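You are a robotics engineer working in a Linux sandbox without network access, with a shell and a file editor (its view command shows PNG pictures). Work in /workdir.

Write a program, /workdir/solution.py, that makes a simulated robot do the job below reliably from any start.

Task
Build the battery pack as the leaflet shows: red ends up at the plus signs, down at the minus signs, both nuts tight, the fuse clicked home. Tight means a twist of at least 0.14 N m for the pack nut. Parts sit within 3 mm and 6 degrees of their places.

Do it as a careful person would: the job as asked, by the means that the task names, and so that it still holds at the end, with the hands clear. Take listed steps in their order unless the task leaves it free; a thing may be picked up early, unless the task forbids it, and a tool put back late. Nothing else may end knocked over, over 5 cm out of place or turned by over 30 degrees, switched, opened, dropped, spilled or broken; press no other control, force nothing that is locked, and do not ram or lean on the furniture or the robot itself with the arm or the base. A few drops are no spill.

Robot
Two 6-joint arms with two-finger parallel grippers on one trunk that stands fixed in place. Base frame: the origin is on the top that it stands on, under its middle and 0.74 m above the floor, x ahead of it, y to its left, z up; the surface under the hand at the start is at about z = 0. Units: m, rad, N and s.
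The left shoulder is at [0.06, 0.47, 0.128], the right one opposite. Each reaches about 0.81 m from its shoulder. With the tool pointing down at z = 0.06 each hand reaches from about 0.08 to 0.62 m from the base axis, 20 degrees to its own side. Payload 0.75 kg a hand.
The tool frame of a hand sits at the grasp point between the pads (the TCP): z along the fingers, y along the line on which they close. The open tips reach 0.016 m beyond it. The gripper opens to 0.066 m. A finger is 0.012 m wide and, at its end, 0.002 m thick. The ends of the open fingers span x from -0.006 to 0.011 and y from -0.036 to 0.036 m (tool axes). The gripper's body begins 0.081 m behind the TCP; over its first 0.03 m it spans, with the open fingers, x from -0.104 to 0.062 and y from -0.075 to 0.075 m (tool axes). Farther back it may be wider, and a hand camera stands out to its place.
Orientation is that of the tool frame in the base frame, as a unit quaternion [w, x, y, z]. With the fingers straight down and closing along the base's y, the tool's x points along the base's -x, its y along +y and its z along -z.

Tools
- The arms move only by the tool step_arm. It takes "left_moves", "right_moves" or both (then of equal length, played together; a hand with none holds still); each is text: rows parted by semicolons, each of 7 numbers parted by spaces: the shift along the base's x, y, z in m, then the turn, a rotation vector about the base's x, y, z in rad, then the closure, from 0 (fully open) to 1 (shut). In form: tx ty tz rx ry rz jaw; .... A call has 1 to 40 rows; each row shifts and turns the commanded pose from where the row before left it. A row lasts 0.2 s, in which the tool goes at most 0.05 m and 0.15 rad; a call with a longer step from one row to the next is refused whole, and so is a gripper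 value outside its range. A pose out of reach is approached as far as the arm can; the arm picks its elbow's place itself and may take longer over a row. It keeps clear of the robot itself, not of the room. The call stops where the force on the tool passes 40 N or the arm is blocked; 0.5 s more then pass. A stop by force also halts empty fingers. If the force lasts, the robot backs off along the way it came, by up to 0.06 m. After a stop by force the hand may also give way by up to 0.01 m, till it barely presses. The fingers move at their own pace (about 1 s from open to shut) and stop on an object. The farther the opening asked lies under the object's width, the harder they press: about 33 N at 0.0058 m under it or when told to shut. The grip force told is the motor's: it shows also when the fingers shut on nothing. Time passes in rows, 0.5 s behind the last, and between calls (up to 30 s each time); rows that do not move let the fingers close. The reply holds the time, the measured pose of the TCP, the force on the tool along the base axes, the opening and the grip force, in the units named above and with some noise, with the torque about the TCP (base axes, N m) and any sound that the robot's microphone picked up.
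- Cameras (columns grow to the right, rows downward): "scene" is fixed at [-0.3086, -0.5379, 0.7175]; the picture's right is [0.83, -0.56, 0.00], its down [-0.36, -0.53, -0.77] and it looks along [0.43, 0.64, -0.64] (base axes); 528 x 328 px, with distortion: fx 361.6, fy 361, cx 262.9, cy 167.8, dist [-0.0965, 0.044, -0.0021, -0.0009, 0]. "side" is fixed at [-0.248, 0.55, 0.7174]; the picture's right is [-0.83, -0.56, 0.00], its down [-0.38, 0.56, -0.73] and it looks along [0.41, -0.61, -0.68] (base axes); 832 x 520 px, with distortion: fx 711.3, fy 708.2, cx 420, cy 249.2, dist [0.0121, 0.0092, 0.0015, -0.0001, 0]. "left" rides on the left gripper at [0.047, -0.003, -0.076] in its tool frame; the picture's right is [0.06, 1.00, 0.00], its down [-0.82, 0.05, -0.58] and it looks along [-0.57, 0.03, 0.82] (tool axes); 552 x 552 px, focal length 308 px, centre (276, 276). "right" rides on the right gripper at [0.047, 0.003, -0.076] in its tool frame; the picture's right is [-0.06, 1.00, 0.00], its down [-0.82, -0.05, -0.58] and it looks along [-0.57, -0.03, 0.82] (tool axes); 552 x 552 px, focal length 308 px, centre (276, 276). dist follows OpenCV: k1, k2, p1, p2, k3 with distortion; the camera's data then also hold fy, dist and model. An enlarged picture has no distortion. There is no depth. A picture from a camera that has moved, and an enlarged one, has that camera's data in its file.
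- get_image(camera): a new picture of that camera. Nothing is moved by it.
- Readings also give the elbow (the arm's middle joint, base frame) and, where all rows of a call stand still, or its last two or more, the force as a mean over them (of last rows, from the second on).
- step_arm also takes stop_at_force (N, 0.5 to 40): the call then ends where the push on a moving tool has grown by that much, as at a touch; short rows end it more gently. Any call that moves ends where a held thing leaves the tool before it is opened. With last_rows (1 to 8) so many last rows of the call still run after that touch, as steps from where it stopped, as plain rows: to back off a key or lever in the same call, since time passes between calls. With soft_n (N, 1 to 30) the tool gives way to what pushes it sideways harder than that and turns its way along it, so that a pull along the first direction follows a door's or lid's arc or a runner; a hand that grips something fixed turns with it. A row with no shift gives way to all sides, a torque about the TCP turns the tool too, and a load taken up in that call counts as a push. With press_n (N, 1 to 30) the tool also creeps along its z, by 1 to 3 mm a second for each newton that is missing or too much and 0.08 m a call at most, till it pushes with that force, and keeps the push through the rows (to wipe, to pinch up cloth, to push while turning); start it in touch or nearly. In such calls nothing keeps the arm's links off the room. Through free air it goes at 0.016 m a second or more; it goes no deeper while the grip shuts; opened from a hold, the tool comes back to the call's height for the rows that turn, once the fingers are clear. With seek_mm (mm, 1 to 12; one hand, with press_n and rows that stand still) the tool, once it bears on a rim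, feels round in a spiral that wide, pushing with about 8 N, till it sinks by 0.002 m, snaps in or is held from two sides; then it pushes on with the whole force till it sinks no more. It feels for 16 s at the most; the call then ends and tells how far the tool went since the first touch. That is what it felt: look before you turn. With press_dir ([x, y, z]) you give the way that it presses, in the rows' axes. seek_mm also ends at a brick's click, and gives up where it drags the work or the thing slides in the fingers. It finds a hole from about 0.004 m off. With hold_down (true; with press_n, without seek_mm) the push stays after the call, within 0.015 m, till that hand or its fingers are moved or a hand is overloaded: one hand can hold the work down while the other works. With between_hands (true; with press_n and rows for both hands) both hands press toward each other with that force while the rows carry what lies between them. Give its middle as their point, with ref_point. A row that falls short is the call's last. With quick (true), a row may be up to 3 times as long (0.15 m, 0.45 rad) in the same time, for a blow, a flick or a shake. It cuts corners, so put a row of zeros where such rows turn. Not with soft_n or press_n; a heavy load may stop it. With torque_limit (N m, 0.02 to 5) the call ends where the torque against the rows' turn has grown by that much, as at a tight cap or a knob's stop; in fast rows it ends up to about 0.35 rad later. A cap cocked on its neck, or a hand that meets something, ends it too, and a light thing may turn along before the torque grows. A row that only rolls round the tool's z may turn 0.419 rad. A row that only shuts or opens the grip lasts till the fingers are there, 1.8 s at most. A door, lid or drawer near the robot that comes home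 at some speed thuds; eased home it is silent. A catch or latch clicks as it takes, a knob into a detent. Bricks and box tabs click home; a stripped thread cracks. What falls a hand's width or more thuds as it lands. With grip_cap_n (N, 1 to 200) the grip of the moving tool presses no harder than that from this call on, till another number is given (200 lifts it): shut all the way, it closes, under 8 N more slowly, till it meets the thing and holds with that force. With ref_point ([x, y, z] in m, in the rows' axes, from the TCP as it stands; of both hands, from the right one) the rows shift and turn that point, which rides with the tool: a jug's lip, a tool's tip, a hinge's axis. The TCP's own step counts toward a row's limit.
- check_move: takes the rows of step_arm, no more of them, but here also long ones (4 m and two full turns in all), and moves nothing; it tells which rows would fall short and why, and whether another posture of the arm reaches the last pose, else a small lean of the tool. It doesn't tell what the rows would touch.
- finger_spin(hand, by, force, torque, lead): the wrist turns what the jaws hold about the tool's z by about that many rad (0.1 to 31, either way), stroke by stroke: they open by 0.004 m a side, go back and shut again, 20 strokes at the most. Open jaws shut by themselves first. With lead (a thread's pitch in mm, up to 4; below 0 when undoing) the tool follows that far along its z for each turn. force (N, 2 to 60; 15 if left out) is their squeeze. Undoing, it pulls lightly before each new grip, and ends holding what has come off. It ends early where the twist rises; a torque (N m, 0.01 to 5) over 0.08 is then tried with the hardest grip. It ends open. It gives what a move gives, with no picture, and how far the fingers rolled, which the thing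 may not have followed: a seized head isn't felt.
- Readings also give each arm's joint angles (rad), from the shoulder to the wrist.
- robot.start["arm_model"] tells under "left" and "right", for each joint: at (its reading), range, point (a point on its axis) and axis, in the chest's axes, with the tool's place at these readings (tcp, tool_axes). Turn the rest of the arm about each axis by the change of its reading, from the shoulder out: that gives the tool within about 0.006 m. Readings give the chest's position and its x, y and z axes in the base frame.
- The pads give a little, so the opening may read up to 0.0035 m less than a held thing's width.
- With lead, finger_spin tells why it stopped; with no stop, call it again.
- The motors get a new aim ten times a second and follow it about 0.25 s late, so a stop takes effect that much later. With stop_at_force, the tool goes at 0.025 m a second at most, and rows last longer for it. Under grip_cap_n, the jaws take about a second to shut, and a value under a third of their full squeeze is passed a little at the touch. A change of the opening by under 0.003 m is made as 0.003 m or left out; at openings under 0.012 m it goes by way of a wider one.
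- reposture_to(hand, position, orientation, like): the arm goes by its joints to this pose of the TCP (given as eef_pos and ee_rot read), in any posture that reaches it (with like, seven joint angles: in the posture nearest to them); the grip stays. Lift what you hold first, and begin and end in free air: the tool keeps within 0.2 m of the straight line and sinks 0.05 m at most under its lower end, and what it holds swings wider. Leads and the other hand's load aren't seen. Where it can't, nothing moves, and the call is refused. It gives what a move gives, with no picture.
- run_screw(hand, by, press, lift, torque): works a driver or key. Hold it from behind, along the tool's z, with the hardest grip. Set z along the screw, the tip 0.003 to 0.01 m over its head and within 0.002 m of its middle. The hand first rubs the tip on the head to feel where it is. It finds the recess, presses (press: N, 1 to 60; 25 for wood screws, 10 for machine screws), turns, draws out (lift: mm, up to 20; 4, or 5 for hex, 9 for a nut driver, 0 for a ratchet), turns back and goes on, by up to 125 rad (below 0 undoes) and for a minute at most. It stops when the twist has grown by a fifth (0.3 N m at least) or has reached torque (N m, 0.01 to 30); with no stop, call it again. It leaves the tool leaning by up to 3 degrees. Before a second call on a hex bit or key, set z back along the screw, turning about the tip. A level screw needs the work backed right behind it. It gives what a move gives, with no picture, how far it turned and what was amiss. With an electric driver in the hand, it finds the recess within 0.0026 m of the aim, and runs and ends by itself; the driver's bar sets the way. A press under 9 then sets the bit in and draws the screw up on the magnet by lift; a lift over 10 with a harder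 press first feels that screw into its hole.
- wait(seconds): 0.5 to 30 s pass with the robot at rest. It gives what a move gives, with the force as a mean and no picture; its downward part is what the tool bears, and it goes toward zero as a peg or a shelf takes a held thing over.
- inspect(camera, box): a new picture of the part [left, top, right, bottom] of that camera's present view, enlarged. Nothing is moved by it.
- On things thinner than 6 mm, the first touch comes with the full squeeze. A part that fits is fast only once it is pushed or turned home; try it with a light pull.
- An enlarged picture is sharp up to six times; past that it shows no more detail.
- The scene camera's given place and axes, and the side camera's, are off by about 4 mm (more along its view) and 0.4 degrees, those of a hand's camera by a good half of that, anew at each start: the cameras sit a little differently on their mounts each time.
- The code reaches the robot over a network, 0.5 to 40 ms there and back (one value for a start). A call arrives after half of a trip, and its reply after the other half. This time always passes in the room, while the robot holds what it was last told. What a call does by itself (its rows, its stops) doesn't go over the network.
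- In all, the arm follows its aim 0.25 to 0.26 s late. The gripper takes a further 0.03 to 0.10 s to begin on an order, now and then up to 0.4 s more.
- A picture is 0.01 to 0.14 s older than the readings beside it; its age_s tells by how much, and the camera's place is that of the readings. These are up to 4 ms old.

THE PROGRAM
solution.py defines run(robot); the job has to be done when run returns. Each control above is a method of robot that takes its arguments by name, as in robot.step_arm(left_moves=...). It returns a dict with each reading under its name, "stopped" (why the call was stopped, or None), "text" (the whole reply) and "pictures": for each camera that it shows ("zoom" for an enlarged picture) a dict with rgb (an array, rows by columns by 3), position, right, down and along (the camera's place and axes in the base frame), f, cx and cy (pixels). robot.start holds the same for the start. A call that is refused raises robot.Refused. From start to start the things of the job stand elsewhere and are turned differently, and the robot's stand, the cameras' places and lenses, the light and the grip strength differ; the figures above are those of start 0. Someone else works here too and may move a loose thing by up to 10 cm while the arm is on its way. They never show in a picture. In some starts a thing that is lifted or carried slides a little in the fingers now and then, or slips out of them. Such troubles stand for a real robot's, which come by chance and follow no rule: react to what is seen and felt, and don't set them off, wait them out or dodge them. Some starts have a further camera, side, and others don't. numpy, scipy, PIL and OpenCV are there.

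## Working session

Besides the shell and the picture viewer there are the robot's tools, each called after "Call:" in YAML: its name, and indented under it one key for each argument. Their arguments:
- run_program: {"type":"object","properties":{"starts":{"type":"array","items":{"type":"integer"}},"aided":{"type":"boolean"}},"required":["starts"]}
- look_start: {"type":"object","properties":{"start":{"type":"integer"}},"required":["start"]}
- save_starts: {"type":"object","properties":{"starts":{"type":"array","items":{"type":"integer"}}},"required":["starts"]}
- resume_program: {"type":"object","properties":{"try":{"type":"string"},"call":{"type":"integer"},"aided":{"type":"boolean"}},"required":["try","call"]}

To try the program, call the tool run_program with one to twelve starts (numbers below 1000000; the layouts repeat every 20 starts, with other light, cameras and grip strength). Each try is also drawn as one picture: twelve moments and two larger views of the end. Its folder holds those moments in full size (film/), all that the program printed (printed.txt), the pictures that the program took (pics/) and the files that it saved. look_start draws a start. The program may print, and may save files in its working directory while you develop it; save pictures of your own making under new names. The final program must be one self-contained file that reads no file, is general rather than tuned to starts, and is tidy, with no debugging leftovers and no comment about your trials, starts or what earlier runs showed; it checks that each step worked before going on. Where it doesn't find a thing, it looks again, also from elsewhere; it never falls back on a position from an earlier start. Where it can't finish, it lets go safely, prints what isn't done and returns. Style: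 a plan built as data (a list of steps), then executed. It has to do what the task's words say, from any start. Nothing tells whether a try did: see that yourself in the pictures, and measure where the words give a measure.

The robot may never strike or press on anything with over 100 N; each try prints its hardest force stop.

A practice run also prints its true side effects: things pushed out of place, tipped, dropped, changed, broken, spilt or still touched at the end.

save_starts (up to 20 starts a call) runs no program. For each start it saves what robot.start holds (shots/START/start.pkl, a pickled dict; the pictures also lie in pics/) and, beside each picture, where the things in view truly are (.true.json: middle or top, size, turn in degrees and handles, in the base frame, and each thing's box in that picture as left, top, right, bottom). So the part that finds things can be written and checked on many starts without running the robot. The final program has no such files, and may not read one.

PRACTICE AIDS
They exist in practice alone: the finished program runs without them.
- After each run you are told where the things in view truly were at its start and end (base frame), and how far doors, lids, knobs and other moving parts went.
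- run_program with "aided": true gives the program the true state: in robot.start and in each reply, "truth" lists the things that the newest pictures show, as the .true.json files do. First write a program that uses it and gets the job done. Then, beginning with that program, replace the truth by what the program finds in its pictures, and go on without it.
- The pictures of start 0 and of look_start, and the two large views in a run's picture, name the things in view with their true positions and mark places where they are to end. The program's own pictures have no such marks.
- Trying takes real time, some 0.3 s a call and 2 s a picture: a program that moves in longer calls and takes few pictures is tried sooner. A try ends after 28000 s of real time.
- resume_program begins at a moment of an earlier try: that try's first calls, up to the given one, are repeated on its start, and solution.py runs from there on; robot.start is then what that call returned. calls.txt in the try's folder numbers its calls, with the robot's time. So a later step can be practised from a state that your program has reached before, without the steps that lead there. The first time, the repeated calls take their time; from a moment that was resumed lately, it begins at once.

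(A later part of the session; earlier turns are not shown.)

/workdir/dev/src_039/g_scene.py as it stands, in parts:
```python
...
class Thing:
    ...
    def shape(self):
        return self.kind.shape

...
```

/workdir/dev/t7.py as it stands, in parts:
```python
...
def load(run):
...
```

```bash
cd /workdir/dev; cat src/i_hands.py
```

```text
# ---------------------------------------------------------------- picking up, handing over and setting down

OVER_POSTS = 0.108
# Where a part is tried, from the place that is seen, while it does not go in: away from the arm's shoulder and across.
# A soft arm slides outward as it is pressed, so the aim is short.
PROBES = np.array([(-0.7, 0), (-1.7, 0), (-1.2, 0.8), (-1.2, -0.8), (0, 0), (-2.8, 0)]) * MM


class Seat:
    """Where a part goes in the holder's frame (mm).

    It slides in by depth and may be let go by one of drops above its place; it is aimed to within aim, at the
    posts where it has any to go over. Seen within leeway of its height, it sits.
    """

    def __init__(self, kind, position, matrix=np.eye(3), depth=0.0, drops=(0,), aim=0.4, posts=(), leeway=3.0):
        self.kind, self.pose, self.aim, self.leeway = kind, pose(np.array(position) * MM, matrix), aim, leeway * MM
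        self.depth, self.drops = depth * MM, [drop * MM for drop in drops]
        self.guide = Shape(*(piece for x, y in posts for piece in post_end(x, y, 82))) if posts else None


class Handler(Traveller):
    """The robot as it takes hold of things and brings them to their seats."""

    def __init__(self, robot):
        super().__init__(robot)
        self.missed = []

    def released(self, grasp):
        return float(np.clip(grasp.width + 0.005, 0.02, OPENING))

    def placements(self, arm, thing, grasp, grip, seat):
        """The ways to seat a thing that is held like this: (cost, turn about the seat's axis, drop), the best first."""
        ways = []
        for turn in thing.kind.turns:
            tool = level(self.holder.pose) @ seat.pose @ turn @ inv(grip)
            qs = [arm.chain.solve(raised(tool, rise)) for rise in (0, seat.depth + 0.03)] if tool[2, 2] < -0.85 else [None]
            if any(q is None for q in qs):
                continue
            for drop in seat.drops:
                room = self.room(arm, raised(tool, drop), self.released(grasp), [thing])
                if room > -0.001:
                    cost = arm.chain.strain(qs[1]) + 0.5 * abs(np.cos(qs[1][5])) + drop / 0.004 + max(0.0, 1 - room / 0.002)
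                    ways.append((cost + self.whim(), turn, drop))
                    break
        return sorted(ways, key=lambda way: way[0])

    def hindrance(self, arm, thing, grasp):
        """A cost for what the closing fingers would catch beside a thing, and for each like grasp that has missed."""
        tool = thing.pose @ grasp.pose
        room = min(self.room(arm, tool, width, [thing]) for width in np.linspace(grasp.width, grasp.opening, 4)[:3])
        misses = sum(norm((tool - T)[:3, 3]) < 0.04 and abs(tool[:3, 1] @ T[:3, 1]) > 0.995 for T in self.missed)
        return 5 * np.clip(-room / 0.001, 0, 1) + 2 * misses

    def picks(self, things):
        """The ways to pick up one of these things: (cost, thing, arm, grasp), the best first."""
        ways = []
        for thing, arm in itertools.product(things, self.arms):
            for grasp in thing.kind.grasps:
                tool = thing.pose @ grasp.pose
                qs = [arm.chain.solve(backed(tool, back)) for back in (0, grasp.stand_off)] if tool[2, 2] < -0.7 else [None]
                if any(q is None for q in qs):
                    continue
                room = min(self.room(arm, backed(tool, back), grasp.opening, [thing]) for back in (0, 0.02))
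                if room > -0.002 - 0.0006 * self.mishaps:
                    cost = grasp.cost + arm.chain.strain(qs[1]) + 0.2 * abs(qs[1][5]) + 2 * max(0.0, 1 - room / 0.003)
                    cost += 2 * (1 + tool[2, 2]) + (self.hindrance(arm, thing, grasp) if thing.fallen else 0)
                    ways.append((cost + self.whim(), thing, arm, grasp))
        return sorted(ways, key=lambda way: way[0])

    def meetings(self, giver, thing, held, grip, seat):
        """The ways to pass a thing to the other hand for seating: (cost, giver's tool, taker's grasp), the best first."""
        taker, ways = self.other(giver), []

        def between_hands(grasp, width):
            return Hand.at(held.width).shape.distance(apply(grip @ grasp.pose, Hand.at(width).skin)).min()

        rooms = {grasp: between_hands(grasp, grasp.opening) for grasp in thing.kind.grasps
                 if (self.holder.pose @ seat.pose @ grasp.pose)[2, 2] < -0.97 and between_hands(grasp, grasp.width) > 0}
        ample = 0.014 if thing.kind.wide else 0.003
        grasps = [grasp for grasp, room in rooms.items() if room > np.clip(max(rooms.values()) - 0.0007, 0.0005, ample)]
        for grasp in grasps[::max(1, len(grasps) // 8)]:
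            for x, z, heading, pitch, roll in itertools.product((0.13, 0.19, 0.25), (0.17, 0.21), (-90, -65, -115),
                                                                (90, 60, 45), range(0, 360, 45)):
                tool = looking(taker, (x, 0.02, z), heading, pitch) @ flat(0, 0, 0, roll * DEG)
                offered = tool @ inv(grasp.pose) @ inv(grip)
                mine = giver.chain.solve(offered)
                theirs = None if mine is None else taker.chain.solve(backed(tool, STAND_OFF / 2))
                if theirs is not None:
                    cost = giver.chain.strain(mine) + taker.chain.strain(theirs) + 5 * z + grasp.cost \
                        + 0.12 * np.sum(np.abs(np.r_[mine[[3, 5]], theirs[[3, 5]]]))
                    ways.append((cost + self.whim(), offered, grasp, tool))
        for cost, offered, grasp, tool in sorted(ways, key=lambda way: way[0])[:200]:
            if all(arm.chain.solve(backed(T, back)) is not None
                   and self.room(arm, backed(T, back), grasp.opening, [thing]) > TRAVEL_ROOM
                   for arm, T in ((giver, offered), (taker, tool)) for back in (0, STAND_OFF)) \
                    and self.placements(taker, thing, grasp, inv(grasp.pose), seat):
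                yield cost, offered, grasp

    def move_in(self, arm, thing, grasp):
        """From its stand-off, look at a thing and bring the open fingers round it."""
        for _ in range(3):
            before = thing.pose
            self.sight(arm, thing, spread=OFFERED if self.other(arm).load is thing else None)
            if norm(gap_between(before @ grasp.pose, thing.pose @ grasp.pose)[:3]) < 0.006:
                break
            self.straight(arm, backed(thing.pose @ grasp.pose, grasp.stand_off))
        goal = thing.pose @ grasp.pose
        tips, slack = (0, 0, TIP), within((1, 1, 1.2), (1, 1, 1.5))
        self.straight(arm, backed(goal, grasp.depth + 0.006))
        self.settle(arm, backed(goal, grasp.depth + 0.005), tips, 1.3 * slack, 3)
        self.straight(arm, backed(goal, 0.002), SLOW, free=False)
        for _ in range(3):
            if norm(self.steer(arm, goal, tips, slack, free=False) / slack) < 1.6:
                break

    def close_on(self, arm, thing, grasp):
        self.move_in(arm, thing, grasp)
        self.set_jaw(arm, 0)
        trace("  closed on", str(thing), arm.side, arm.width, gap_between(arm.tool, thing.pose @ grasp.pose) * np.repeat([1e3, 57.3], 3))  #dev
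        if not self.holds(arm, grasp):
            self.missed.append(thing.pose @ grasp.pose)
            self.scene.misses += [(thing.kind, thing.pose[:2, 3])] * bool(arm.width < 0.003)
            self.set_jaw(arm, grasp.opening)
            self.straight(arm, backed(arm.tool, grasp.stand_off))
            thing.sure = self.other(arm).load is thing
            raise Trouble(f"the fingers missed the {thing}")
        arm.load, arm.grasp, arm.grip = thing, grasp, inv(arm.tool) @ thing.pose
        arm.grip[1, 3] = inv(grasp.pose)[1, 3]

    def holds(self, arm, grasp):
        return grasp.width - 0.004 < arm.width < grasp.widest

    def let_go(self, arm, opening):
        """Open the fingers; where they meet something on the way, they stop pressing on it."""
        arm.load = None
        self.set_jaw(arm, opening)
        if arm.width < opening - 0.004:
            self.set_jaw(arm, arm.width)

    def get_clear(self, arm):
        """Where a hand with its load is hemmed in, take it up and out by the way with the most room."""
        def room(step):
            return min(TRAVEL_ROOM, self.room_to_carry(arm, shifted(arm.tool, step)))

        steps = [0.08 * EZ] + [0.03 * (EZ + spin @ EX) for spin in around(8)]
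        steps = [step for step in steps if arm.line(shifted(arm.tool, step))]
        if steps and room(np.zeros(3)) < TRAVEL_ROOM:
            step = max(steps, key=lambda step: sum(room(share * step) for share in np.linspace(0.125, 1, 8)))
            trace("  get clear", step / MM, room(np.zeros(3)), room(step))  #dev
            self.straight(arm, shifted(arm.tool, step))

    def pick(self, thing, arm, grasp):
        trace("pick", str(thing), arm.side, thing.pose[:3, 3] / MM, "yaw", yaw_of(thing.pose @ grasp.pose) / DEG)  #dev
        self.travel(arm, backed(thing.pose @ grasp.pose, grasp.stand_off), grasp.opening)
        self.close_on(arm, thing, grasp)
        self.straight(arm, raised(arm.tool, 0.03))
        if thing.fallen:
            self.get_clear(arm)

    def tell_ends(self, arm, thing, grasp):
        """See from its face which way round a flat part is, as its back does not tell; returns the grasp then at hand."""
        view, tool = self.view(arm, thing.corners), thing.pose @ grasp.pose
        found = best_of(refine(view, thing.shape, [thing.pose @ flat(0, 0, 0, turn + off * DEG) for off in (0, -4, 4)],
                               0.012, OFFERED, thing.pose[:3, :3]) for turn in (0, np.pi))
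        trace("  ends", found.share, found.count, gap_between(thing.pose, found.pose) * np.repeat([1e3, 57.3], 3))  #dev
        keep("ends", view, [(thing.shape, found.pose)])  #dev
        if found.merit > SEEN:
            self.note_sighting(thing, found)
        scale = within((1, 1, 1), (1, 1, 1))
        return min(thing.kind.grasps, key=lambda other: norm(gap_between(tool, thing.pose @ other.pose) / scale))

    def hand_over(self, giver, seat):
        taker, thing = self.other(giver), giver.load
        _, offered, grasp = next(self.meetings(giver, thing, giver.grasp, giver.grip, seat), (None, None, None))
        if grasp is None:
            raise Trouble(f"the {thing} cannot be handed over")
        trace("hand over", offered[:3, 3] / MM, offered[:3, 2], giver.chain.solve(offered) / DEG, taker.chain.solve(offered @ giver.grip @ grasp.pose) / DEG)  #dev
        self.travel(giver, offered)
        self.travel(taker, backed(thing.pose @ grasp.pose, STAND_OFF), grasp.opening, make_way=False)
        self.close_on(taker, thing, self.tell_ends(taker, thing, grasp) if thing.kind.wide else grasp)
        self.let_go(giver, giver.grasp.opening)
        self.straight(giver, backed(giver.tool, STAND_OFF))
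        return taker

    def best_pick(self, seat):
        """The best way to pick up a part for a seat, and whether it can then be seated without being put down."""
        picks, tried = self.picks(self.scene.found(seat.kind)), {}
        picks.sort(key=lambda way: way[0] + 10 * norm((way[1].pose - self.holder.pose)[:2, 3]))
        if not picks:
            raise Trouble(f"no {seat.kind.name} can be picked up")
        for _, thing, arm, grasp in picks:
            key = (arm, round((seat.pose @ grasp.pose)[2, 2], 1), None if thing.kind.round else grasp)
            if key not in tried:
                tried[key] = self.placements(arm, thing, grasp, inv(grasp.pose), seat)
            if tried[key]:
                return (thing, arm, grasp), True
        for _, thing, arm, grasp in picks[:6]:
            if any(self.meetings(arm, thing, grasp, inv(grasp.pose), seat)):
                return (thing, arm, grasp), True
        return picks[0][1:], False

    def fetch(self, seat):
        """Get a part for a seat into a hand that can put it there."""
        if not any(arm.load for arm in self.arms):
            if not self.scene.found(seat.kind):
                self.survey(seat.kind)
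            for thing in self.scene.found(seat.kind):
                if thing.fallen:
                    self.examine(thing)
            if not seat.kind.round and self.scene.found(seat.kind):
                self.uncover(self.scene.found(seat.kind)[0])
            way, fit_to_seat = self.best_pick(seat)
            if not fit_to_seat:
                self.move_aside(*way)
                way, _ = self.best_pick(seat)
            self.pick(*way)
        arm = next(arm for arm in self.arms if arm.load)
        return arm if self.placements(arm, arm.load, arm.grasp, arm.grip, seat) else self.hand_over(arm, seat)

    def set_down(self, arm, T):
        """Put the load down at a pose on the table."""
        thing, tool = arm.load, T @ inv(arm.grip)
        self.travel(arm, raised(tool, 0.02))
        lowest = apply(tool, Hand.at(arm.grasp.opening).skin)[:, 2].min()
        self.straight(arm, raised(tool, max(-0.001, 0.004 - lowest)), SLOW, free=False)
        self.let_go(arm, arm.grasp.opening)
        thing.pose = T
        self.straight(arm, backed(arm.tool, arm.grasp.stand_off + 0.01))
        if thing.fallen or thing.kind is FUSE:
            self.examine(thing)
        else:
            self.sight(arm, thing)

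    def put_aside(self, arm):
        """Put the load down on the bare table, at the nearest place with room; a fuse on edge is tipped to fall flat."""
        thing, ways = arm.load, []
        upright = thing.kind.at_rest(thing.pose)[:3, :3]
        if thing.kind is FUSE and abs(upright[2, 0]) > 0.9:
            upright = upright @ about_z(35 * DEG)
        height = -(thing.shape.corners @ upright[2]).min()
        for x, y, turn in itertools.product(np.arange(0, 0.45, 0.02), np.arange(-0.38, 0.39, 0.02), range(-90, 91, 30)):
            T = pose((x, y, height), about_z(turn * DEG) @ upright)
            ways.append((norm(T[:2, 3] - thing.pose[:2, 3]) + abs(turn) / 3000 + self.whim() / 20, T))
        ground = thing.kind.skin[::5]
        for _, T in sorted(ways, key=lambda way: way[0]):
            points, tool = apply(T, ground) * (1, 1, 0) + (0, 0, 0.008), T @ inv(arm.grip)
            crowding = thing is not self.holder and norm(T[:2, 3] - self.holder.pose[:2, 3]) < 0.15
            if crowding or self.scene.distance(points, [thing], floor=False).min() < 0.015:
                continue
            qs = [arm.chain.solve(raised(tool, rise)) for rise in (0, 0.06)]
            if all(q is not None and arm.chain.strain(q) < 0.3 for q in qs) \
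                    and self.room(arm, raised(tool, 0.004), arm.grasp.opening, [thing]) > 0:
                trace("aside", str(thing), T[:3, 3] / MM)  #dev
                return self.set_down(arm, T)
        raise Trouble(f"there is no room to put down the {thing}")

    def move_aside(self, thing, arm, grasp):
        self.pick(thing, arm, grasp)
        self.sight_load(arm)
        self.put_aside(arm)

    def uncover(self, thing):
        """Put aside whatever lies on a thing."""
        lifted = np.vstack([apply(raised(thing.pose, rise), thing.kind.skin) for rise in (0.006, 0.012, 0.02)])
        for other in [other for kind in LOOSE for other in self.scene.found(kind) if other is not thing]:
            in_the_way = other.shape.distance(apply(inv(other.pose), lifted)).min() < -0.0005
            if in_the_way and other.corners[:, 2].max() > thing.corners[:, 2].max():
                for _, *way in self.picks([other])[:1]:
                    self.move_aside(*way)

    def clear_over(self, arm, tool):
        """A tool pose raised so far that the load passes over the holder's posts."""
        return raised(tool, OVER_POSTS - apply(tool @ arm.grip, arm.load.shape.corners)[:, 2].min())

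    def lookouts(self, arm, seat, over):
        """Tool poses on either side of a place over a seat, from which the holder shows past the load."""
        thing, holder = arm.load, self.holder
        for side in sorted((1, -1), key=lambda side: -side * over[:2, 1] @ (arm.tool - over)[:2, 3]):
            ways = []
            for x, y in itertools.product((0, 0.025, -0.025, 0.05, -0.05), (0.015, 0.03, 0.045, 0.07, 0.1, 0.13)):
                tool = shifted(over, unit(over[:3, 0] * (1, 1, 0)) * x + unit(over[:3, 1] * (1, 1, 0)) * side * y)
                if arm.chain.solve(tool) is not None and self.room_to_carry(arm, tool) > TRAVEL_ROOM:
                    view = arm.outlook(tool, [(thing.shape, tool @ arm.grip), (holder.shape, holder.pose)])
                    edges = [len(view.outline(shape, holder.pose)[0]) for shape in (holder.shape, seat.guide) if shape]
                    slant = norm((view.camera - holder.pose @ seat.pose)[:2, 3])
                    if edges[0] > 60:
                        ways.append((np.sum(np.log1p(edges)) - 6 * (norm((x, y)) + slant) + 0.3 * self.dice.random(), tool))
            if ways:
                yield max(ways, key=lambda way: way[0])[1]

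    def sight_seat(self, arm, seat):
        """Measure the holder, and then the posts that a part has to go over; tells the holder's pose to aim by."""
        holder = self.holder
        self.sight(arm, holder)
        if not seat.guide:
            return holder.pose
        view = self.view(arm, apply(holder.pose, seat.guide.corners)).behind(self.scene.cover(holder))
        found = refine(view, seat.guide, [holder.pose], 0.002, (1, 1, 0.1, 0.05, 0.05, 0.3 if seat.kind.wide else 0.05))
        trace("  guide", found.share, found.count, six_of(inv(holder.pose) @ found.pose) * np.repeat([1e3, 57.3], 3))  #dev
        keep("guide", view, [(seat.guide, found.pose)])  #dev
        return found.pose if found.merit > SEEN else holder.pose

    def line_up(self, arm, seat):
        """From either side of its seat, measure the holder and the grip; tells the seated tool pose and the drop."""
        _, turn, _ = self.seatings(arm, seat)[0]
        over, base = self.clear_over(arm, self.holder.pose @ seat.pose @ turn @ inv(arm.grip)), None
        for tool in list(self.lookouts(arm, seat, over)) or [over]:
            self.travel(arm, tool)
            self.sight_load(arm)
            seen = self.sight_seat(arm, seat)
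            if base is not None: trace("  views differ", (gap_between(base @ seat.pose, seen @ seat.pose)) * np.repeat([1e3, 57.3], 3))  #dev
            base = seen if base is None or norm(gap_between(base, seen)[:3]) > 0.005 else between(base, seen, 0.5)
        _, turn, drop = min(self.seatings(arm, seat), key=lambda way: way[0] + 5 * norm(gap_between(turn, way[1])[3:]))
        return base @ seat.pose @ turn @ inv(arm.grip), drop

    def seatings(self, arm, seat):
        ways = self.placements(arm, arm.load, arm.grasp, arm.grip, seat)
        if not ways:
            raise Trouble(f"the {arm.load} sits badly in the fingers")
        return ways

    def enter(self, arm, goal, seat, probe):
        """Come down to where the load begins to slide in, and a little into its seat; tells if it went in."""
        outward = unit((goal[:3, 3] - arm.chain.shoulder) * (1, 1, 0))
        goal = shifted(goal, probe @ (outward, np.cross(EZ, outward)))
        seated, rim = goal @ arm.grip, raised(goal, seat.depth)
        lead = apply(inv(goal), np.r_[seated[:2, 3], apply(seated, arm.load.shape.corners)[:, 2].min()])
        slack = within((seat.aim, seat.aim, 1.5), (0.6, 0.6, 0.4 if arm.load.kind.wide else 1.5))
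        self.straight(arm, self.clear_over(arm, goal))
        self.straight(arm, raised(rim, 0.012))
        for height in (0.008, 0.005):
            self.steer(arm, raised(rim, height), lead, slack)
        self.settle(arm, raised(rim, 0.0035), lead, slack, 8)
        trace("  over", gap_between(arm.tool @ pose(lead), raised(rim, 0.0035) @ pose(lead)) * np.repeat([1e3, 57.3], 3))  #dev
        self.steer(arm, raised(rim, -0.002), lead, slack, free=False)
        way = min(0.008, seat.depth - seat.drops[0] + 0.001)
        if way > 0.003:
            self.straight(arm, raised(pose(np.r_[arm.tool[:2, 3], rim[2, 3]], arm.tool[:3, :3]), -way), SLOW, free=False)
        trace("  entered", gap_between(arm.tool @ pose(lead), raised(rim, -way) @ pose(lead)) * np.repeat([1e3, 57.3], 3))  #dev
        return arm.tool[2, 3] < rim[2, 3] - way / 2

    def slide_in(self, seat):
        """Bring a part, slide it into its seat, let go and see that it sits."""
        if self.mishaps and self.is_in(seat):
            return
        arm = self.fetch(seat)
        thing = arm.load
        for probe in PROBES:
            goal, drop = self.line_up(arm, seat)
            seated = goal @ arm.grip
            if self.enter(arm, goal, seat, probe):
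                self.straight(arm, raised(goal, drop), SLOW, free=False)
                trace("  down", drop, gap_between(arm.tool, raised(goal, drop)) * np.repeat([1e3, 57.3], 3))  #dev
                self.sight_load(arm)
                trace("  held at", six_of(inv(seated) @ thing.pose) * np.repeat([1e3, 57.3], 3))  #dev
                upright = angle_between(thing.pose[:3, 2], seated[:3, 2]) < 5 * DEG
                if upright and thing.pose[2, 3] < seated[2, 3] + (seat.depth + 2 * drop) / 3:
                    break
            keep("stuck", self.view(arm), [])  #dev
            self.straight(arm, self.clear_over(arm, arm.tool))
        else:
            raise Trouble(f"the {thing} does not go in")
        self.leave(arm, seat)

    def leave(self, arm, seat):
        """Let go of a part in its seat and see that it sits."""
        thing = arm.load
        self.let_go(arm, self.released(arm.grasp))
        self.straight(arm, raised(arm.tool, seat.depth + 0.025))
        self.set_jaw(arm, OPENING)
        thing.pose = self.holder.pose @ seat.pose
        if not self.sits(arm, thing, seat, self.view(arm, np.vstack([self.holder.corners, thing.corners]))):
            raise Trouble(f"the {thing} does not sit")
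        self.build_in(thing, seat)

    def sits(self, arm, thing, seat, view, reach=0.008):
        """Tells if a picture shows a part in its seat.

        A wide part hides the holder, and gets down to its height only with the posts through its holes.
        """
        try:
            if not thing.kind.wide:
                self.sight(arm, self.holder, view, reach)
            target = thing.pose = self.holder.pose @ seat.pose
            self.sight(arm, thing, view, spread=(2, 2, 8, 2, 2, 2))
        except Trouble:
            return False
        off = gap_between(target, thing.pose)
        trace("  seated", off * np.repeat([1e3, 57.3], 3))  #dev
        centred = norm(off[:2]) < (0.008 if thing.kind.wide else 0.003 + 0.25 * abs(off[2]))
        square = norm(off[3:5]) < 6 * DEG and (thing.kind.round or abs(off[5]) < 8 * DEG)
        return centred and square and -seat.leeway < off[2] < seat.drops[0] + seat.leeway

    def build_in(self, thing, seat):
        """From now on, count a part that sits as a piece of the holder."""
        if thing.kind.wide:
            self.holder.pose = level(thing.pose @ inv(seat.pose))
        self.holder.kind = self.holder.kind.joined(thing.kind, seat.pose)
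        self.scene.things.remove(thing)
        self.scene.filled.append(seat)

    def look_at_pack(self, arm):
        self.hover(arm, self.holder.pose[:3, 3] + 0.17 * EZ)
        self.sight(arm, self.holder, reach=0.02)

    def is_in(self, seat):
        """After a mishap, see whether a part has got into its seat all the same.

        It has to show there from two places, since from one the rim of an empty socket can pass for a cell's end.
        """
        if seat in self.scene.filled or any(arm.load for arm in self.arms):
            return seat in self.scene.filled
        place, things = (self.holder.pose @ seat.pose)[:3, 3], self.scene.all(seat.kind)
        arm = self.left if place[1] > 0 else self.right
        thing = min(things, key=lambda one: one.sure and norm(one.pose[:3, 3] - place))
        last, doubtful = (thing.pose, thing.sure), thing.sure and norm(thing.pose[:3, 3] - place) > 0.02
        for back in (0, 0.06):
            self.hover(arm, self.holder.pose[:3, 3] + 0.17 * EZ, back)
            view = self.view(arm, self.holder.corners + 0.02 * np.sign(self.holder.corners - place))
            sits, seen = self.sits(arm, thing, seat, view, 0.02), thing.pose
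            thing.pose, thing.sure = last
            if not self.holder.sure:
                raise Trouble("the holder is not where it was")
            if not sits:
                return False
        for other in things if doubtful else ():
            other.sure = False
        thing.pose = seen
        self.build_in(thing, seat)
        return True
```

```bash
cd /workdir/dev; cat src/j_job.py
```

```text
# ---------------------------------------------------------------- the job

CELL_SEATS = [Seat(CELL, (x, y, 42), np.eye(3) if is_plus(x, y) else OVER, 20, (0, 3, 6), 0.6, leeway=7) for x, y in SOCKETS]
PLATE_SEAT = Seat(PLATE, (0, 0, 78.3), depth=20.5, posts=POSTS)
BOARD_SEAT = Seat(BOARD, (0, 0, 82), depth=15, posts=POSTS)
NUT_SEATS = [Seat(NUT, (x, y, 95), depth=12, drops=(5.5,), posts=[(x, y)]) for x, y in POSTS]
FUSE_SEAT = Seat(FUSE, (0, -9, 104), depth=6.5, drops=(5.5,))

SPINNING = grasps_over_end(0, -1, 9, 20, 4, 0)
TWISTING = grasps_over_end(0, -1, 10, 20, 4, 2.5)
STEADYING = [Grasp((0, 0, -4), spin @ about_y(lean * DEG) @ -EZ, way * spin @ EY, 4.5, 20, 6)
             for spin in around(12) for lean in (40, 55) for way in (1, -1)]
LIGHT_HOLD = 0.0173
# One hand alone spins a nut only part of the way (rad), since a nut that meets the board drags the pack along.
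LEAD, FREE_SPIN, WHOLE_SPIN, LONG_STROKE = 0.8 * MM / (2 * np.pi), 26, 46, 4.7
TWIST_IDLE, TWIST_NEEDED, TWIST_AIMED, WRIST_FRICTION = 0.055, 0.14, 0.2, 0.035
# Twisting ends after so many strokes over such a twist; in the end the fingers slip on the nut.
TWISTS_ENOUGH = ((1, TWIST_AIMED), (3, 0.175), (7, TWIST_NEEDED), (16, TWIST_IDLE))


class Job(Handler):
    """The steps of the leaflet."""

    def __init__(self, robot):
        super().__init__(robot)
        self.spun = dict.fromkeys(NUT_SEATS, 0.0)

    def prepare(self):
        self.survey(CELL, PLATE, BOARD, FUSE)

    def awkwardness(self, T, hemmed=()):
        """How far the holder would be from where both arms work well, and from leaving room round hemmed things."""
        posts = apply(T, [(x * MM, y * MM, 0) for x, y in POSTS])
        spans = [norm((post - arm.chain.shoulder)[:2]) for post in posts for arm in self.arms]
        gaps = [np.linalg.norm(apply(T, HOLDER.shape.corners)[:, :2] - thing.pose[:2, 3], axis=1).min() for thing in hemmed]
        return max(0.0, max(spans) - 0.53, 0.14 - posts[:, 0].min()) + 2 * max(0.0, 0.08 - min(gaps, default=1))

    def place_holder(self, tolerance=0.0, hemmed=()):
        """Set the holder where both hands reach all of it."""
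        holder = self.holder
        if self.awkwardness(holder.pose, hemmed) <= tolerance:
            return
        spots = [flat(x, y, 0, yaw_of(holder.pose) + turn * DEG) for x in np.arange(0.13, 0.32, 0.01)
                 for y in np.arange(-0.1, 0.1, 0.01) for turn in range(-90, 91, 15)]
        effort = np.array([1, 1, 1, 0, 0, 0.06])
        spots.sort(key=lambda T: 10 * self.awkwardness(T, hemmed) + norm(effort * gap_between(holder.pose, T)))
        picks = self.picks([holder])
        for T in spots:
            if self.scene.distance(apply(raised(T, 0.005), HOLDER.skin), [holder]).min() < 0.004:
                continue
            for _, _, arm, grasp in picks:
                if all(arm.chain.solve(backed(T @ grasp.pose, back)) is not None for back in (0, grasp.stand_off + 0.015)) \
                        and self.room(arm, T @ grasp.pose, grasp.opening, [holder]) > 0:
                    trace("holder to", T[:2, 3] / MM, yaw_of(T) / DEG, "from", holder.pose[:2, 3] / MM, yaw_of(holder.pose) / DEG)  #dev
                    self.pick(holder, arm, grasp)
                    return self.set_down(arm, T)
        raise Trouble("there is no room for the holder")

    def reaches(self, arm, T, grasps, roll=0.0):
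        """The grasps of a thing at T that an arm reaches, its wrist best at this roll: (cost, grasp), the best first."""
        ways = []
        for grasp in grasps:
            qs = [arm.chain.solve(backed(T @ grasp.pose, back)) for back in (0, STAND_OFF)]
            if all(q is not None for q in qs):
                wound = abs(qs[1][3]) + abs(arm.chain.sign * qs[1][5] + roll)
                ways.append((arm.chain.strain(qs[1]) + 0.2 * wound + self.whim(), grasp))
        return sorted(ways, key=lambda way: way[0])

    def nut_in(self, seat):
        """The nut in a seat, as far down its post as it has been spun."""
        nut = Thing(NUT)
        nut.pose = raised(self.holder.pose @ seat.pose, max(0.0, 0.005 - LEAD * self.spun[seat]))
        return nut

    def centre_on(self, arm, nut, grasp):
        """Look at a nut between the open fingers, and bring them evenly round it again."""
        self.sight(arm, nut, reach=0.005)
        goal = pose(apply(nut.pose, grasp.pose[:3, 3]), swing(arm.tool[:3, 2], -EZ) @ arm.tool[:3, :3])
        self.settle(arm, goal, (0, 0, TIP), within((0.8, 0.8, 1.2), (1.5, 1.5, 5)), 3)

    def spin(self, arm, nut, grasp, stroke, step):
        """One stroke on a nut with a light hold, which ends where the twist grows; tells how far it went."""
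        start, tool = arm.rolled, arm.tool
        stopped = self.roll(arm, LIGHT_HOLD, stroke, step, torque_limit=0.07)
        turned = arm.rolled - start if stopped else stroke
        if stopped:
            self.set_jaw(arm, 0.04)
            self.straight(arm, raised(arm.tool, STAND_OFF))
            self.travel(arm, raised(tool, STAND_OFF), grasp.opening, make_way=False)
            self.move_in(arm, nut, grasp)
        else:
            self.roll(arm, grasp.opening, -stroke)
            self.centre_on(arm, nut, grasp)
        trace("  stroke", turned, stopped and stopped[:70], (nut.pose[2, 3] - 0.095) / MM, truly(self, "nut", "holder"))  #dev
        return turned

    def run_down(self, seat):
        """Spin a nut most of the way down its post."""
        nut = self.nut_in(seat)
        ways = [(cost, arm, grasp) for arm in self.arms
                for cost, grasp in self.reaches(arm, nut.pose, SPINNING, -LONG_STROKE / 2)]
        if not ways:
            raise Trouble("the nut is out of reach")
        _, arm, grasp = min(ways, key=lambda way: way[0] + 10 * norm((way[1].tool - nut.pose)[:3, 3]))
        self.rest(self.other(arm))
        self.travel(arm, backed(nut.pose @ grasp.pose, STAND_OFF), grasp.opening)
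        self.move_in(arm, nut, grasp)
        top, before = nut.pose[2, 3], self.spun[seat]
        for _ in range(10):
            if self.spun[seat] < FREE_SPIN:
                self.spun[seat] += self.spin(arm, nut, grasp, LONG_STROKE / 2 - arm.rolled, 0.4)
        self.straight(arm, raised(arm.tool, STAND_OFF))
        if top - nut.pose[2, 3] < LEAD * (self.spun[seat] - before) - 0.0027:
            self.spun[seat] = before
            raise Trouble("the nut does not run down")
        self.look_at_pack(arm)

    def twosome(self, nut, held):
        """Which hand turns a nut, how and by what stroke, and how the other steadies the pack by the nut that is held."""
        holds = {arm: [(cost, hold) for cost, hold in self.reaches(arm, held, STEADYING)
                       if all(self.room(arm, backed(held @ hold.pose, back), hold.opening) > 0 for back in (0, STAND_OFF))]
                 for arm in self.arms}
        for stroke, least in ((2.0, 0.025), (2.0, 0.012), (1.2, 0.012), (0.7, 0.012), (0.7, TRAVEL_ROOM)):
            swept = [flat(0, 0, -back, turn) for back in (0, STAND_OFF) for turn in np.linspace(0, stroke, 5)]
            ways = [(cost + extra, arm, grasp, hold) for arm in self.arms
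                    for cost, grasp in self.reaches(arm, nut, TWISTING, -stroke / 2)
                    if stroke - arm.chain.sign * arm.chain.solve(nut @ grasp.pose)[5] < HIGHEST[5] - 0.15
                    for extra, hold in holds[self.other(arm)]]
            for _, arm, grasp, hold in sorted(ways, key=lambda way: way[0]):
                helper, turning = Hand.at(hold.opening).shape, Hand.at(grasp.opening).skin[::3]
                facing = inv(held @ hold.pose) @ nut @ grasp.pose
                if all(helper.distance(apply(facing @ T, turning)).min() > least for T in swept):
                    trace("  twosome", stroke, least, arm.side, arm.chain.solve(nut @ grasp.pose) / DEG, self.other(arm).chain.solve(held @ hold.pose) / DEG)  #dev
                    return arm, grasp, stroke, hold
        raise Trouble("the hands do not both reach the pack")

    def twist(self, arm, grasp):
        """One short, hard stroke on a nut; tells the highest twist (N m) that it took, as a mean of three readings."""
        self.set_jaw(arm, 0)
        if not self.holds(arm, grasp):
            raise Trouble("the fingers missed the nut")
        start, felt = arm.tool, []
        for _ in range(7):
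            self.roll(arm, 0, 0.09, 0.05)
            felt.append(-arm.tool[:3, 2] @ self.reply[arm.side + "_torque"] - WRIST_FRICTION)
            strayed = norm((arm.tool - start)[:2, 3])
            trace("   twist", arm.rolled / DEG, "lag", -arm.chain.sign * (arm.aimed - arm.read)[5] / DEG, "T", felt[-1], "strayed", strayed / MM, arm.width, self.reply[arm.side + "_grasp_force"])  #dev
            if len(felt) > 2 and (np.mean(felt[-3:]) > TWIST_AIMED or strayed > 0.003):
                break
        self.roll(arm, grasp.opening, gap_between(arm.tool, start)[3:] @ start[:3, 2])
        return np.convolve(felt, np.ones(3) / 3, "valid").max()

    def tighten(self, seat, other_seat):
        """Turn a nut till it is tight, while the other hand keeps the pack from turning along."""
        nut, held = self.nut_in(seat), self.nut_in(other_seat)
        arm, grasp, stroke, hold = self.twosome(nut.pose, held.pose)
        helper = self.other(arm)
        self.travel(helper, backed(held.pose @ hold.pose, STAND_OFF), hold.opening)
        self.move_in(helper, held, hold)
        self.set_jaw(helper, LIGHT_HOLD)
        self.travel(arm, backed(nut.pose @ grasp.pose, STAND_OFF), grasp.opening, make_way=False)
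        self.move_in(arm, nut, grasp)
        twists, idle = [], self.spun[seat] < WHOLE_SPIN
        for _ in range(40):
            if idle:
                turned = self.spin(arm, nut, grasp, stroke, 0.25)
                self.spun[seat] += turned
                idle = turned == stroke and self.spun[seat] < WHOLE_SPIN
                continue
            twists.append(self.twist(arm, grasp))
            trace("  twists", np.array(twists), truly(self, "nut", "holder"))  #dev
            self.spun[seat] = WHOLE_SPIN if twists[-1] > 2 * TWIST_IDLE else self.spun[seat]
            if any(sum(twist > least for twist in twists) >= count for count, least in TWISTS_ENOUGH):
                break
            self.centre_on(arm, nut, grasp)
            idle = max(twists) < TWIST_IDLE
        self.straight(arm, raised(arm.tool, STAND_OFF))
        self.set_jaw(helper, hold.opening)
        self.straight(helper, backed(helper.tool, STAND_OFF))
        self.rest(helper)
        self.look_at_pack(arm)
        if max(twists, default=0) < TWIST_NEEDED:
            raise Trouble("the nut does not get tight")

    def push_in(self, seat):
        """Bring the fuse and press it into its socket till it clicks."""
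        if self.clicked and self.is_in(seat):
            return
        arm = self.fetch(seat)
        for probe in PROBES - PROBES[0]:
            goal, _ = self.line_up(arm, seat)
            self.clicked = False
            self.enter(arm, goal, seat, probe)
            trace(truly(self, "fuse", "holder"))  #dev
            self.press(arm, range(15, 51, 4))
            if self.clicked:
                self.view(arm); trace(truly(self, "fuse", "holder"))  #dev
                return self.leave(arm, seat)
            self.straight(arm, self.clear_over(arm, arm.tool))
        raise Trouble("the fuse does not click home")

    def finish(self):
        for arm in self.arms:
            self.rest(arm)

    def withdraw(self):
        """Let go of whatever is not being carried, and take both hands out of the way."""
        for arm in self.arms:
            if arm.load in (None, self.other(arm).load):
                self.let_go(arm, min(OPENING, arm.width + 0.012))
        for arm in self.arms:
            ways = [backed(arm.tool, STAND_OFF), raised(arm.tool, STAND_OFF), shifted(arm.tool, STAND_OFF * (EX + EZ))]
            for goal in ways if arm.tool[2, 3] < 0.22 else ():
                with contextlib.suppress(Blocked):
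                    self.straight(arm, goal)
                    break
        self.finish()

    def recover(self, seat=None):
        """Get ready to try a step again: see where everything is now, and give up a grip that has failed twice.

        The pack is moved where it has strayed, or where a part beside it cannot be seen or picked up.
        """
        self.withdraw()
        if self.scene.floor > 0:
            return
        if seat and seat.kind.wide and self.holder.sure:
            with contextlib.suppress(Blocked):
                self.is_in(seat)
        self.survey()
        for arm in self.arms:
            if arm.load and (self.mishaps % 2 == 0 or arm.load.kind is not self.wanted):
                self.put_aside(arm)
        wanted = self.scene.found(self.wanted)
        hemmed = wanted if self.mishaps > 1 and not self.picks(wanted) else ()
        hemmed = hemmed or [thing for thing in self.scene.all(self.wanted) if thing.fallen and self.mishaps % 4 == 0]
        if (hemmed or self.mishaps % 2) and not any(arm.load for arm in self.arms):
            self.place_holder(0.012, hemmed)

    def carry_out(self, words, step, *details):
        """Try a step till it works; tells whether it did."""
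        self.wanted = details[0].kind if details else None
        for self.mishaps in range(TRIES):
            try:
                if self.mishaps:
                    self.recover(*details[:1])
                step(self, *details)
                return True
            except Exception as trouble:
                print(f"Trouble while trying to {words}: {trouble}.")
                if not isinstance(trouble, Trouble): import traceback; trace(traceback.format_exc())  #dev
                trace("TROUBLE", trouble)  #dev
                pickle.dump(_LOG, open("log.pkl", "wb"))  #dev
        return False

    def give_up(self):
        """Put down what is held and take the hands away, as far as that goes."""
        for step in (self.withdraw, *(lambda arm=arm: arm.load and self.put_aside(arm) for arm in self.arms), self.finish):
            try:
                step()
            except Exception as trouble:
                print(f"Trouble while giving up: {trouble}.")


TRIES = 10
PLAN = [
    ("calibrate the arms", Job.calibrate),
    ("find the parts", Job.prepare),
    ("set the holder", Job.place_holder),
    *[("put in a cell of the back row", Job.slide_in, seat) for seat in CELL_SEATS[:3]],
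    *[("put in a cell of the front row", Job.slide_in, seat) for seat in CELL_SEATS[3:]],
    ("put on the contact plate", Job.slide_in, PLATE_SEAT),
    ("put on the board", Job.slide_in, BOARD_SEAT),
    ("put on the first nut", Job.slide_in, NUT_SEATS[0]),
    ("run the first nut down", Job.run_down, NUT_SEATS[0]),
    ("put on the second nut", Job.slide_in, NUT_SEATS[1]),
    ("run the second nut down", Job.run_down, NUT_SEATS[1]),
    ("tighten the second nut", Job.tighten, NUT_SEATS[1], NUT_SEATS[0]),
    ("tighten the first nut", Job.tighten, NUT_SEATS[0], NUT_SEATS[1]),
    ("push in the fuse", Job.push_in, FUSE_SEAT),
    ("take the hands away", Job.finish),
]


def run(robot):
    job = Job(robot)
    job, first = resumed(robot)  #dev
    for number, step in enumerate(PLAN):
        if number < first or LAST and number >= LAST: continue  #dev
        checkpoint(job, number, step[0])  #dev
        if not job.carry_out(*step):
            job.give_up()
            print("Not done: " + "; ".join(words for words, *_ in PLAN[number:]) + ".")
            return
    checkpoint(job, number + 1, "end")  #dev
    print("The pack is built.")
```

```bash
cd /workdir/dev; ls /workdir/shots/3 /workdir/shots/3/pics; cat > t100.py <<'E'
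from dv import *
import json, glob
out=[]
for s in (0,3,8,13):
  row=[]
  for cam in ('scene','side'):
    fs=glob.glob(f'/workdir/shots/{s}/pics/*{cam}.png')
    if not fs: row.append(np.zeros((400,640,3),np.uint8)); continue
    im=cv2.imread(fs[0]); row.append(cv2.resize(im,(640,400)))
  out.append(np.hstack(row))
cv2.imwrite('t.png',np.vstack(out))
E
python t100.py
```

```text
/workdir/shots/3:
pics
start.pkl

/workdir/shots/3/pics:
000_left.json
000_left.png
000_left.true.json
000_right.json
000_right.png
000_right.true.json
000_scene.json
000_scene.png
000_scene.true.json
000_side.json
000_side.png
000_side.true.json
```

View /workdir/dev/t.png

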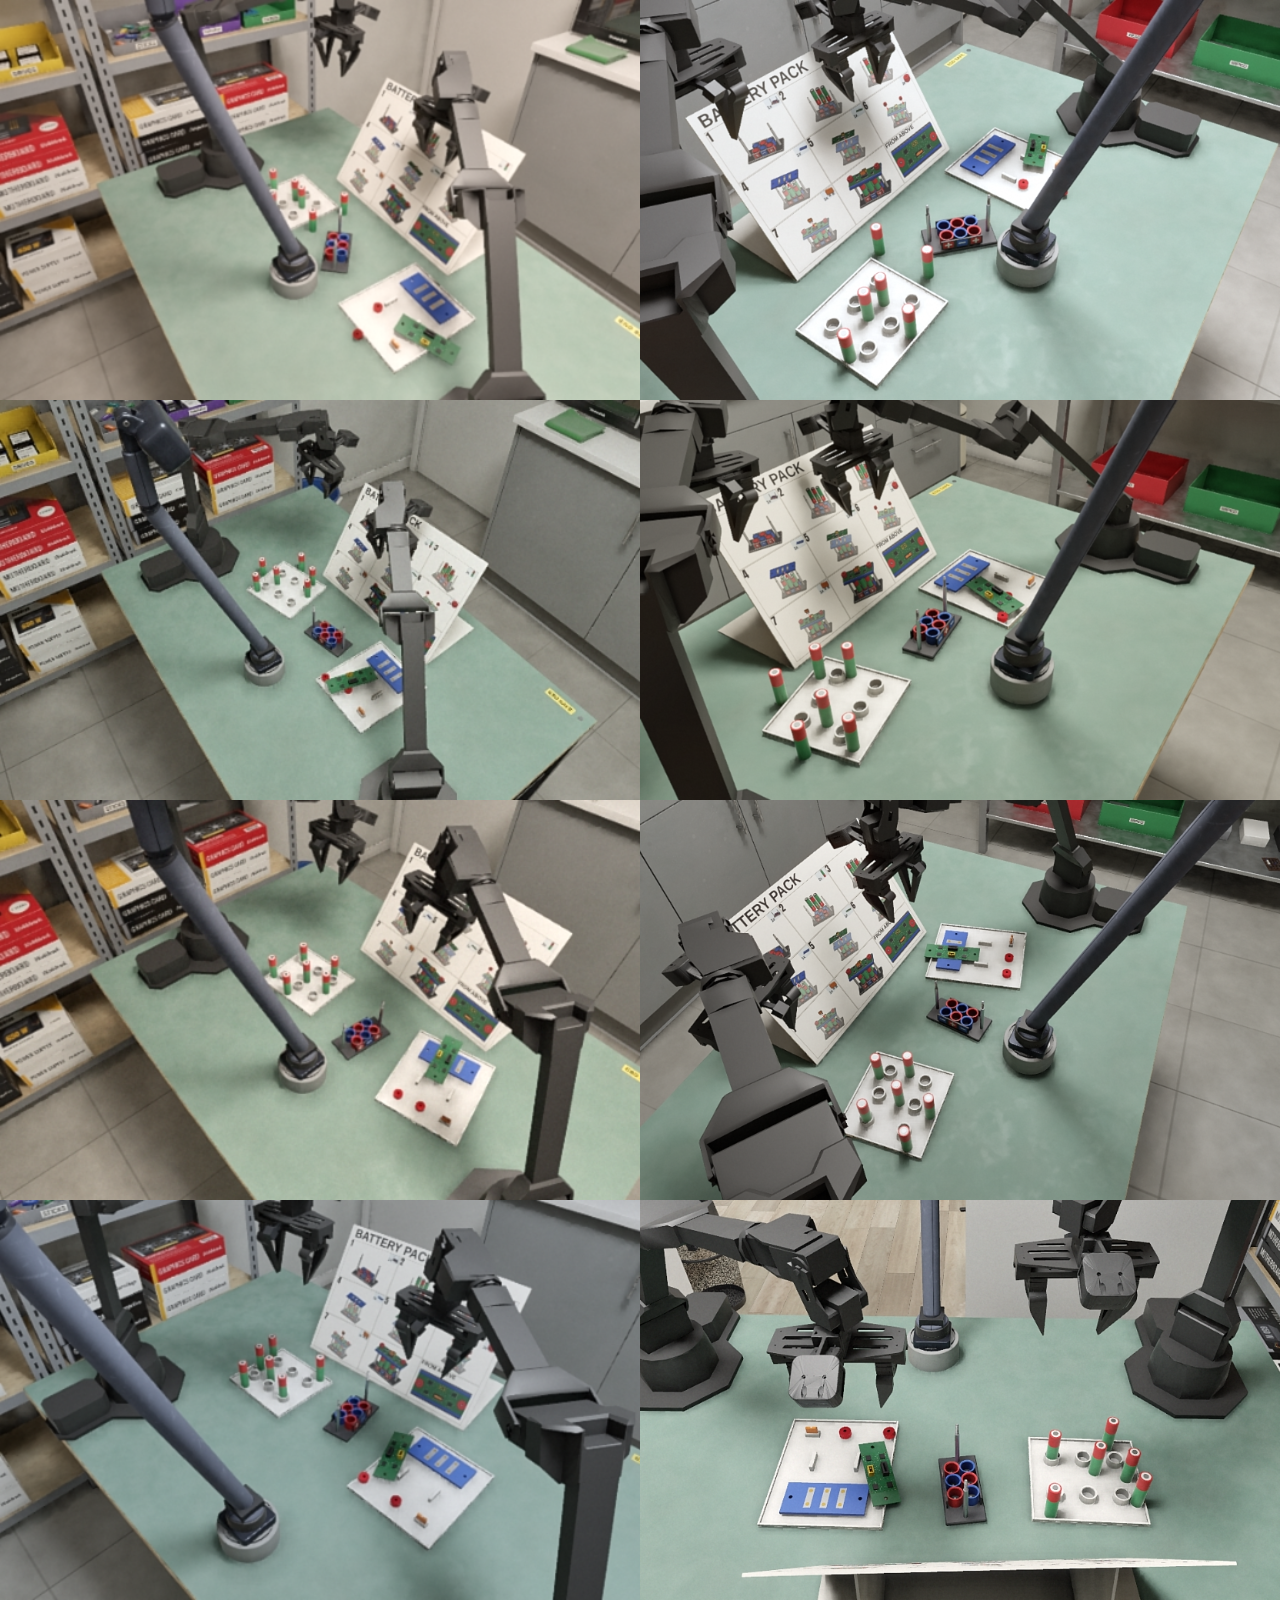

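```bash
cd /workdir/dev; cat > t101.py <<'E'
from dv import *
import json, glob
P={(0,'scene'):[(292,255),(236,155),(180,55),(165,0)],(0,'side'):[(395,222),(470,111),(545,0)],
(3,'scene'):[(255,245),(150,110),(135,40)],(3,'side'):[(390,235),(525,0)],(8,'scene'):[(298,242),(175,80)],(8,'side'):[(395,218),(595,0)],(13,'scene'):[(245,295),(20,30)]}
for (s,cam),pts in P.items():
    j=json.load(open(f'/workdir/shots/{s}/pics/000_{cam}.json')); im=cv2.imread(f'/workdir/shots/{s}/pics/000_{cam}.png')
    R=np.array([j['right'],j['down'],j['along']]); K=np.array([[j['f'],0,j['cx']],[0,j.get('fy',j['f']),j['cy']],[0,0,1]])
    px=np.array(pts,float)*(im.shape[1]/640,im.shape[0]/400)
    n=cv2.undistortPoints(px[:,None],K,np.array(j.get('dist',[0]*5),float))[:,0]
    d=np.c_[n,np.ones(len(n))]@R; o=np.array(j['position'])
    X=o+d*(-o[1]/d[:,1])[:,None]
    print(s,cam,np.round(X[:,[0,2]]*1000).tolist())
E
python t101.py
```

```text
0 scene [[-6.0, 75.0], [-95.0, 347.0], [-151.0, 516.0], [-156.0, 583.0]]
0 side [[-9.0, 107.0], [-87.0, 343.0], [-135.0, 492.0]]
3 scene [[-16.0, 131.0], [-160.0, 575.0], [-153.0, 693.0]]
3 side [[-6.0, 102.0], [-132.0, 477.0]]
8 scene [[-3.0, 104.0], [-150.0, 532.0]]
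8 side [[-1.0, 115.0], [-154.0, 553.0]]
13 scene [[0.0, 119.0], [-145.0, 577.0]]
```

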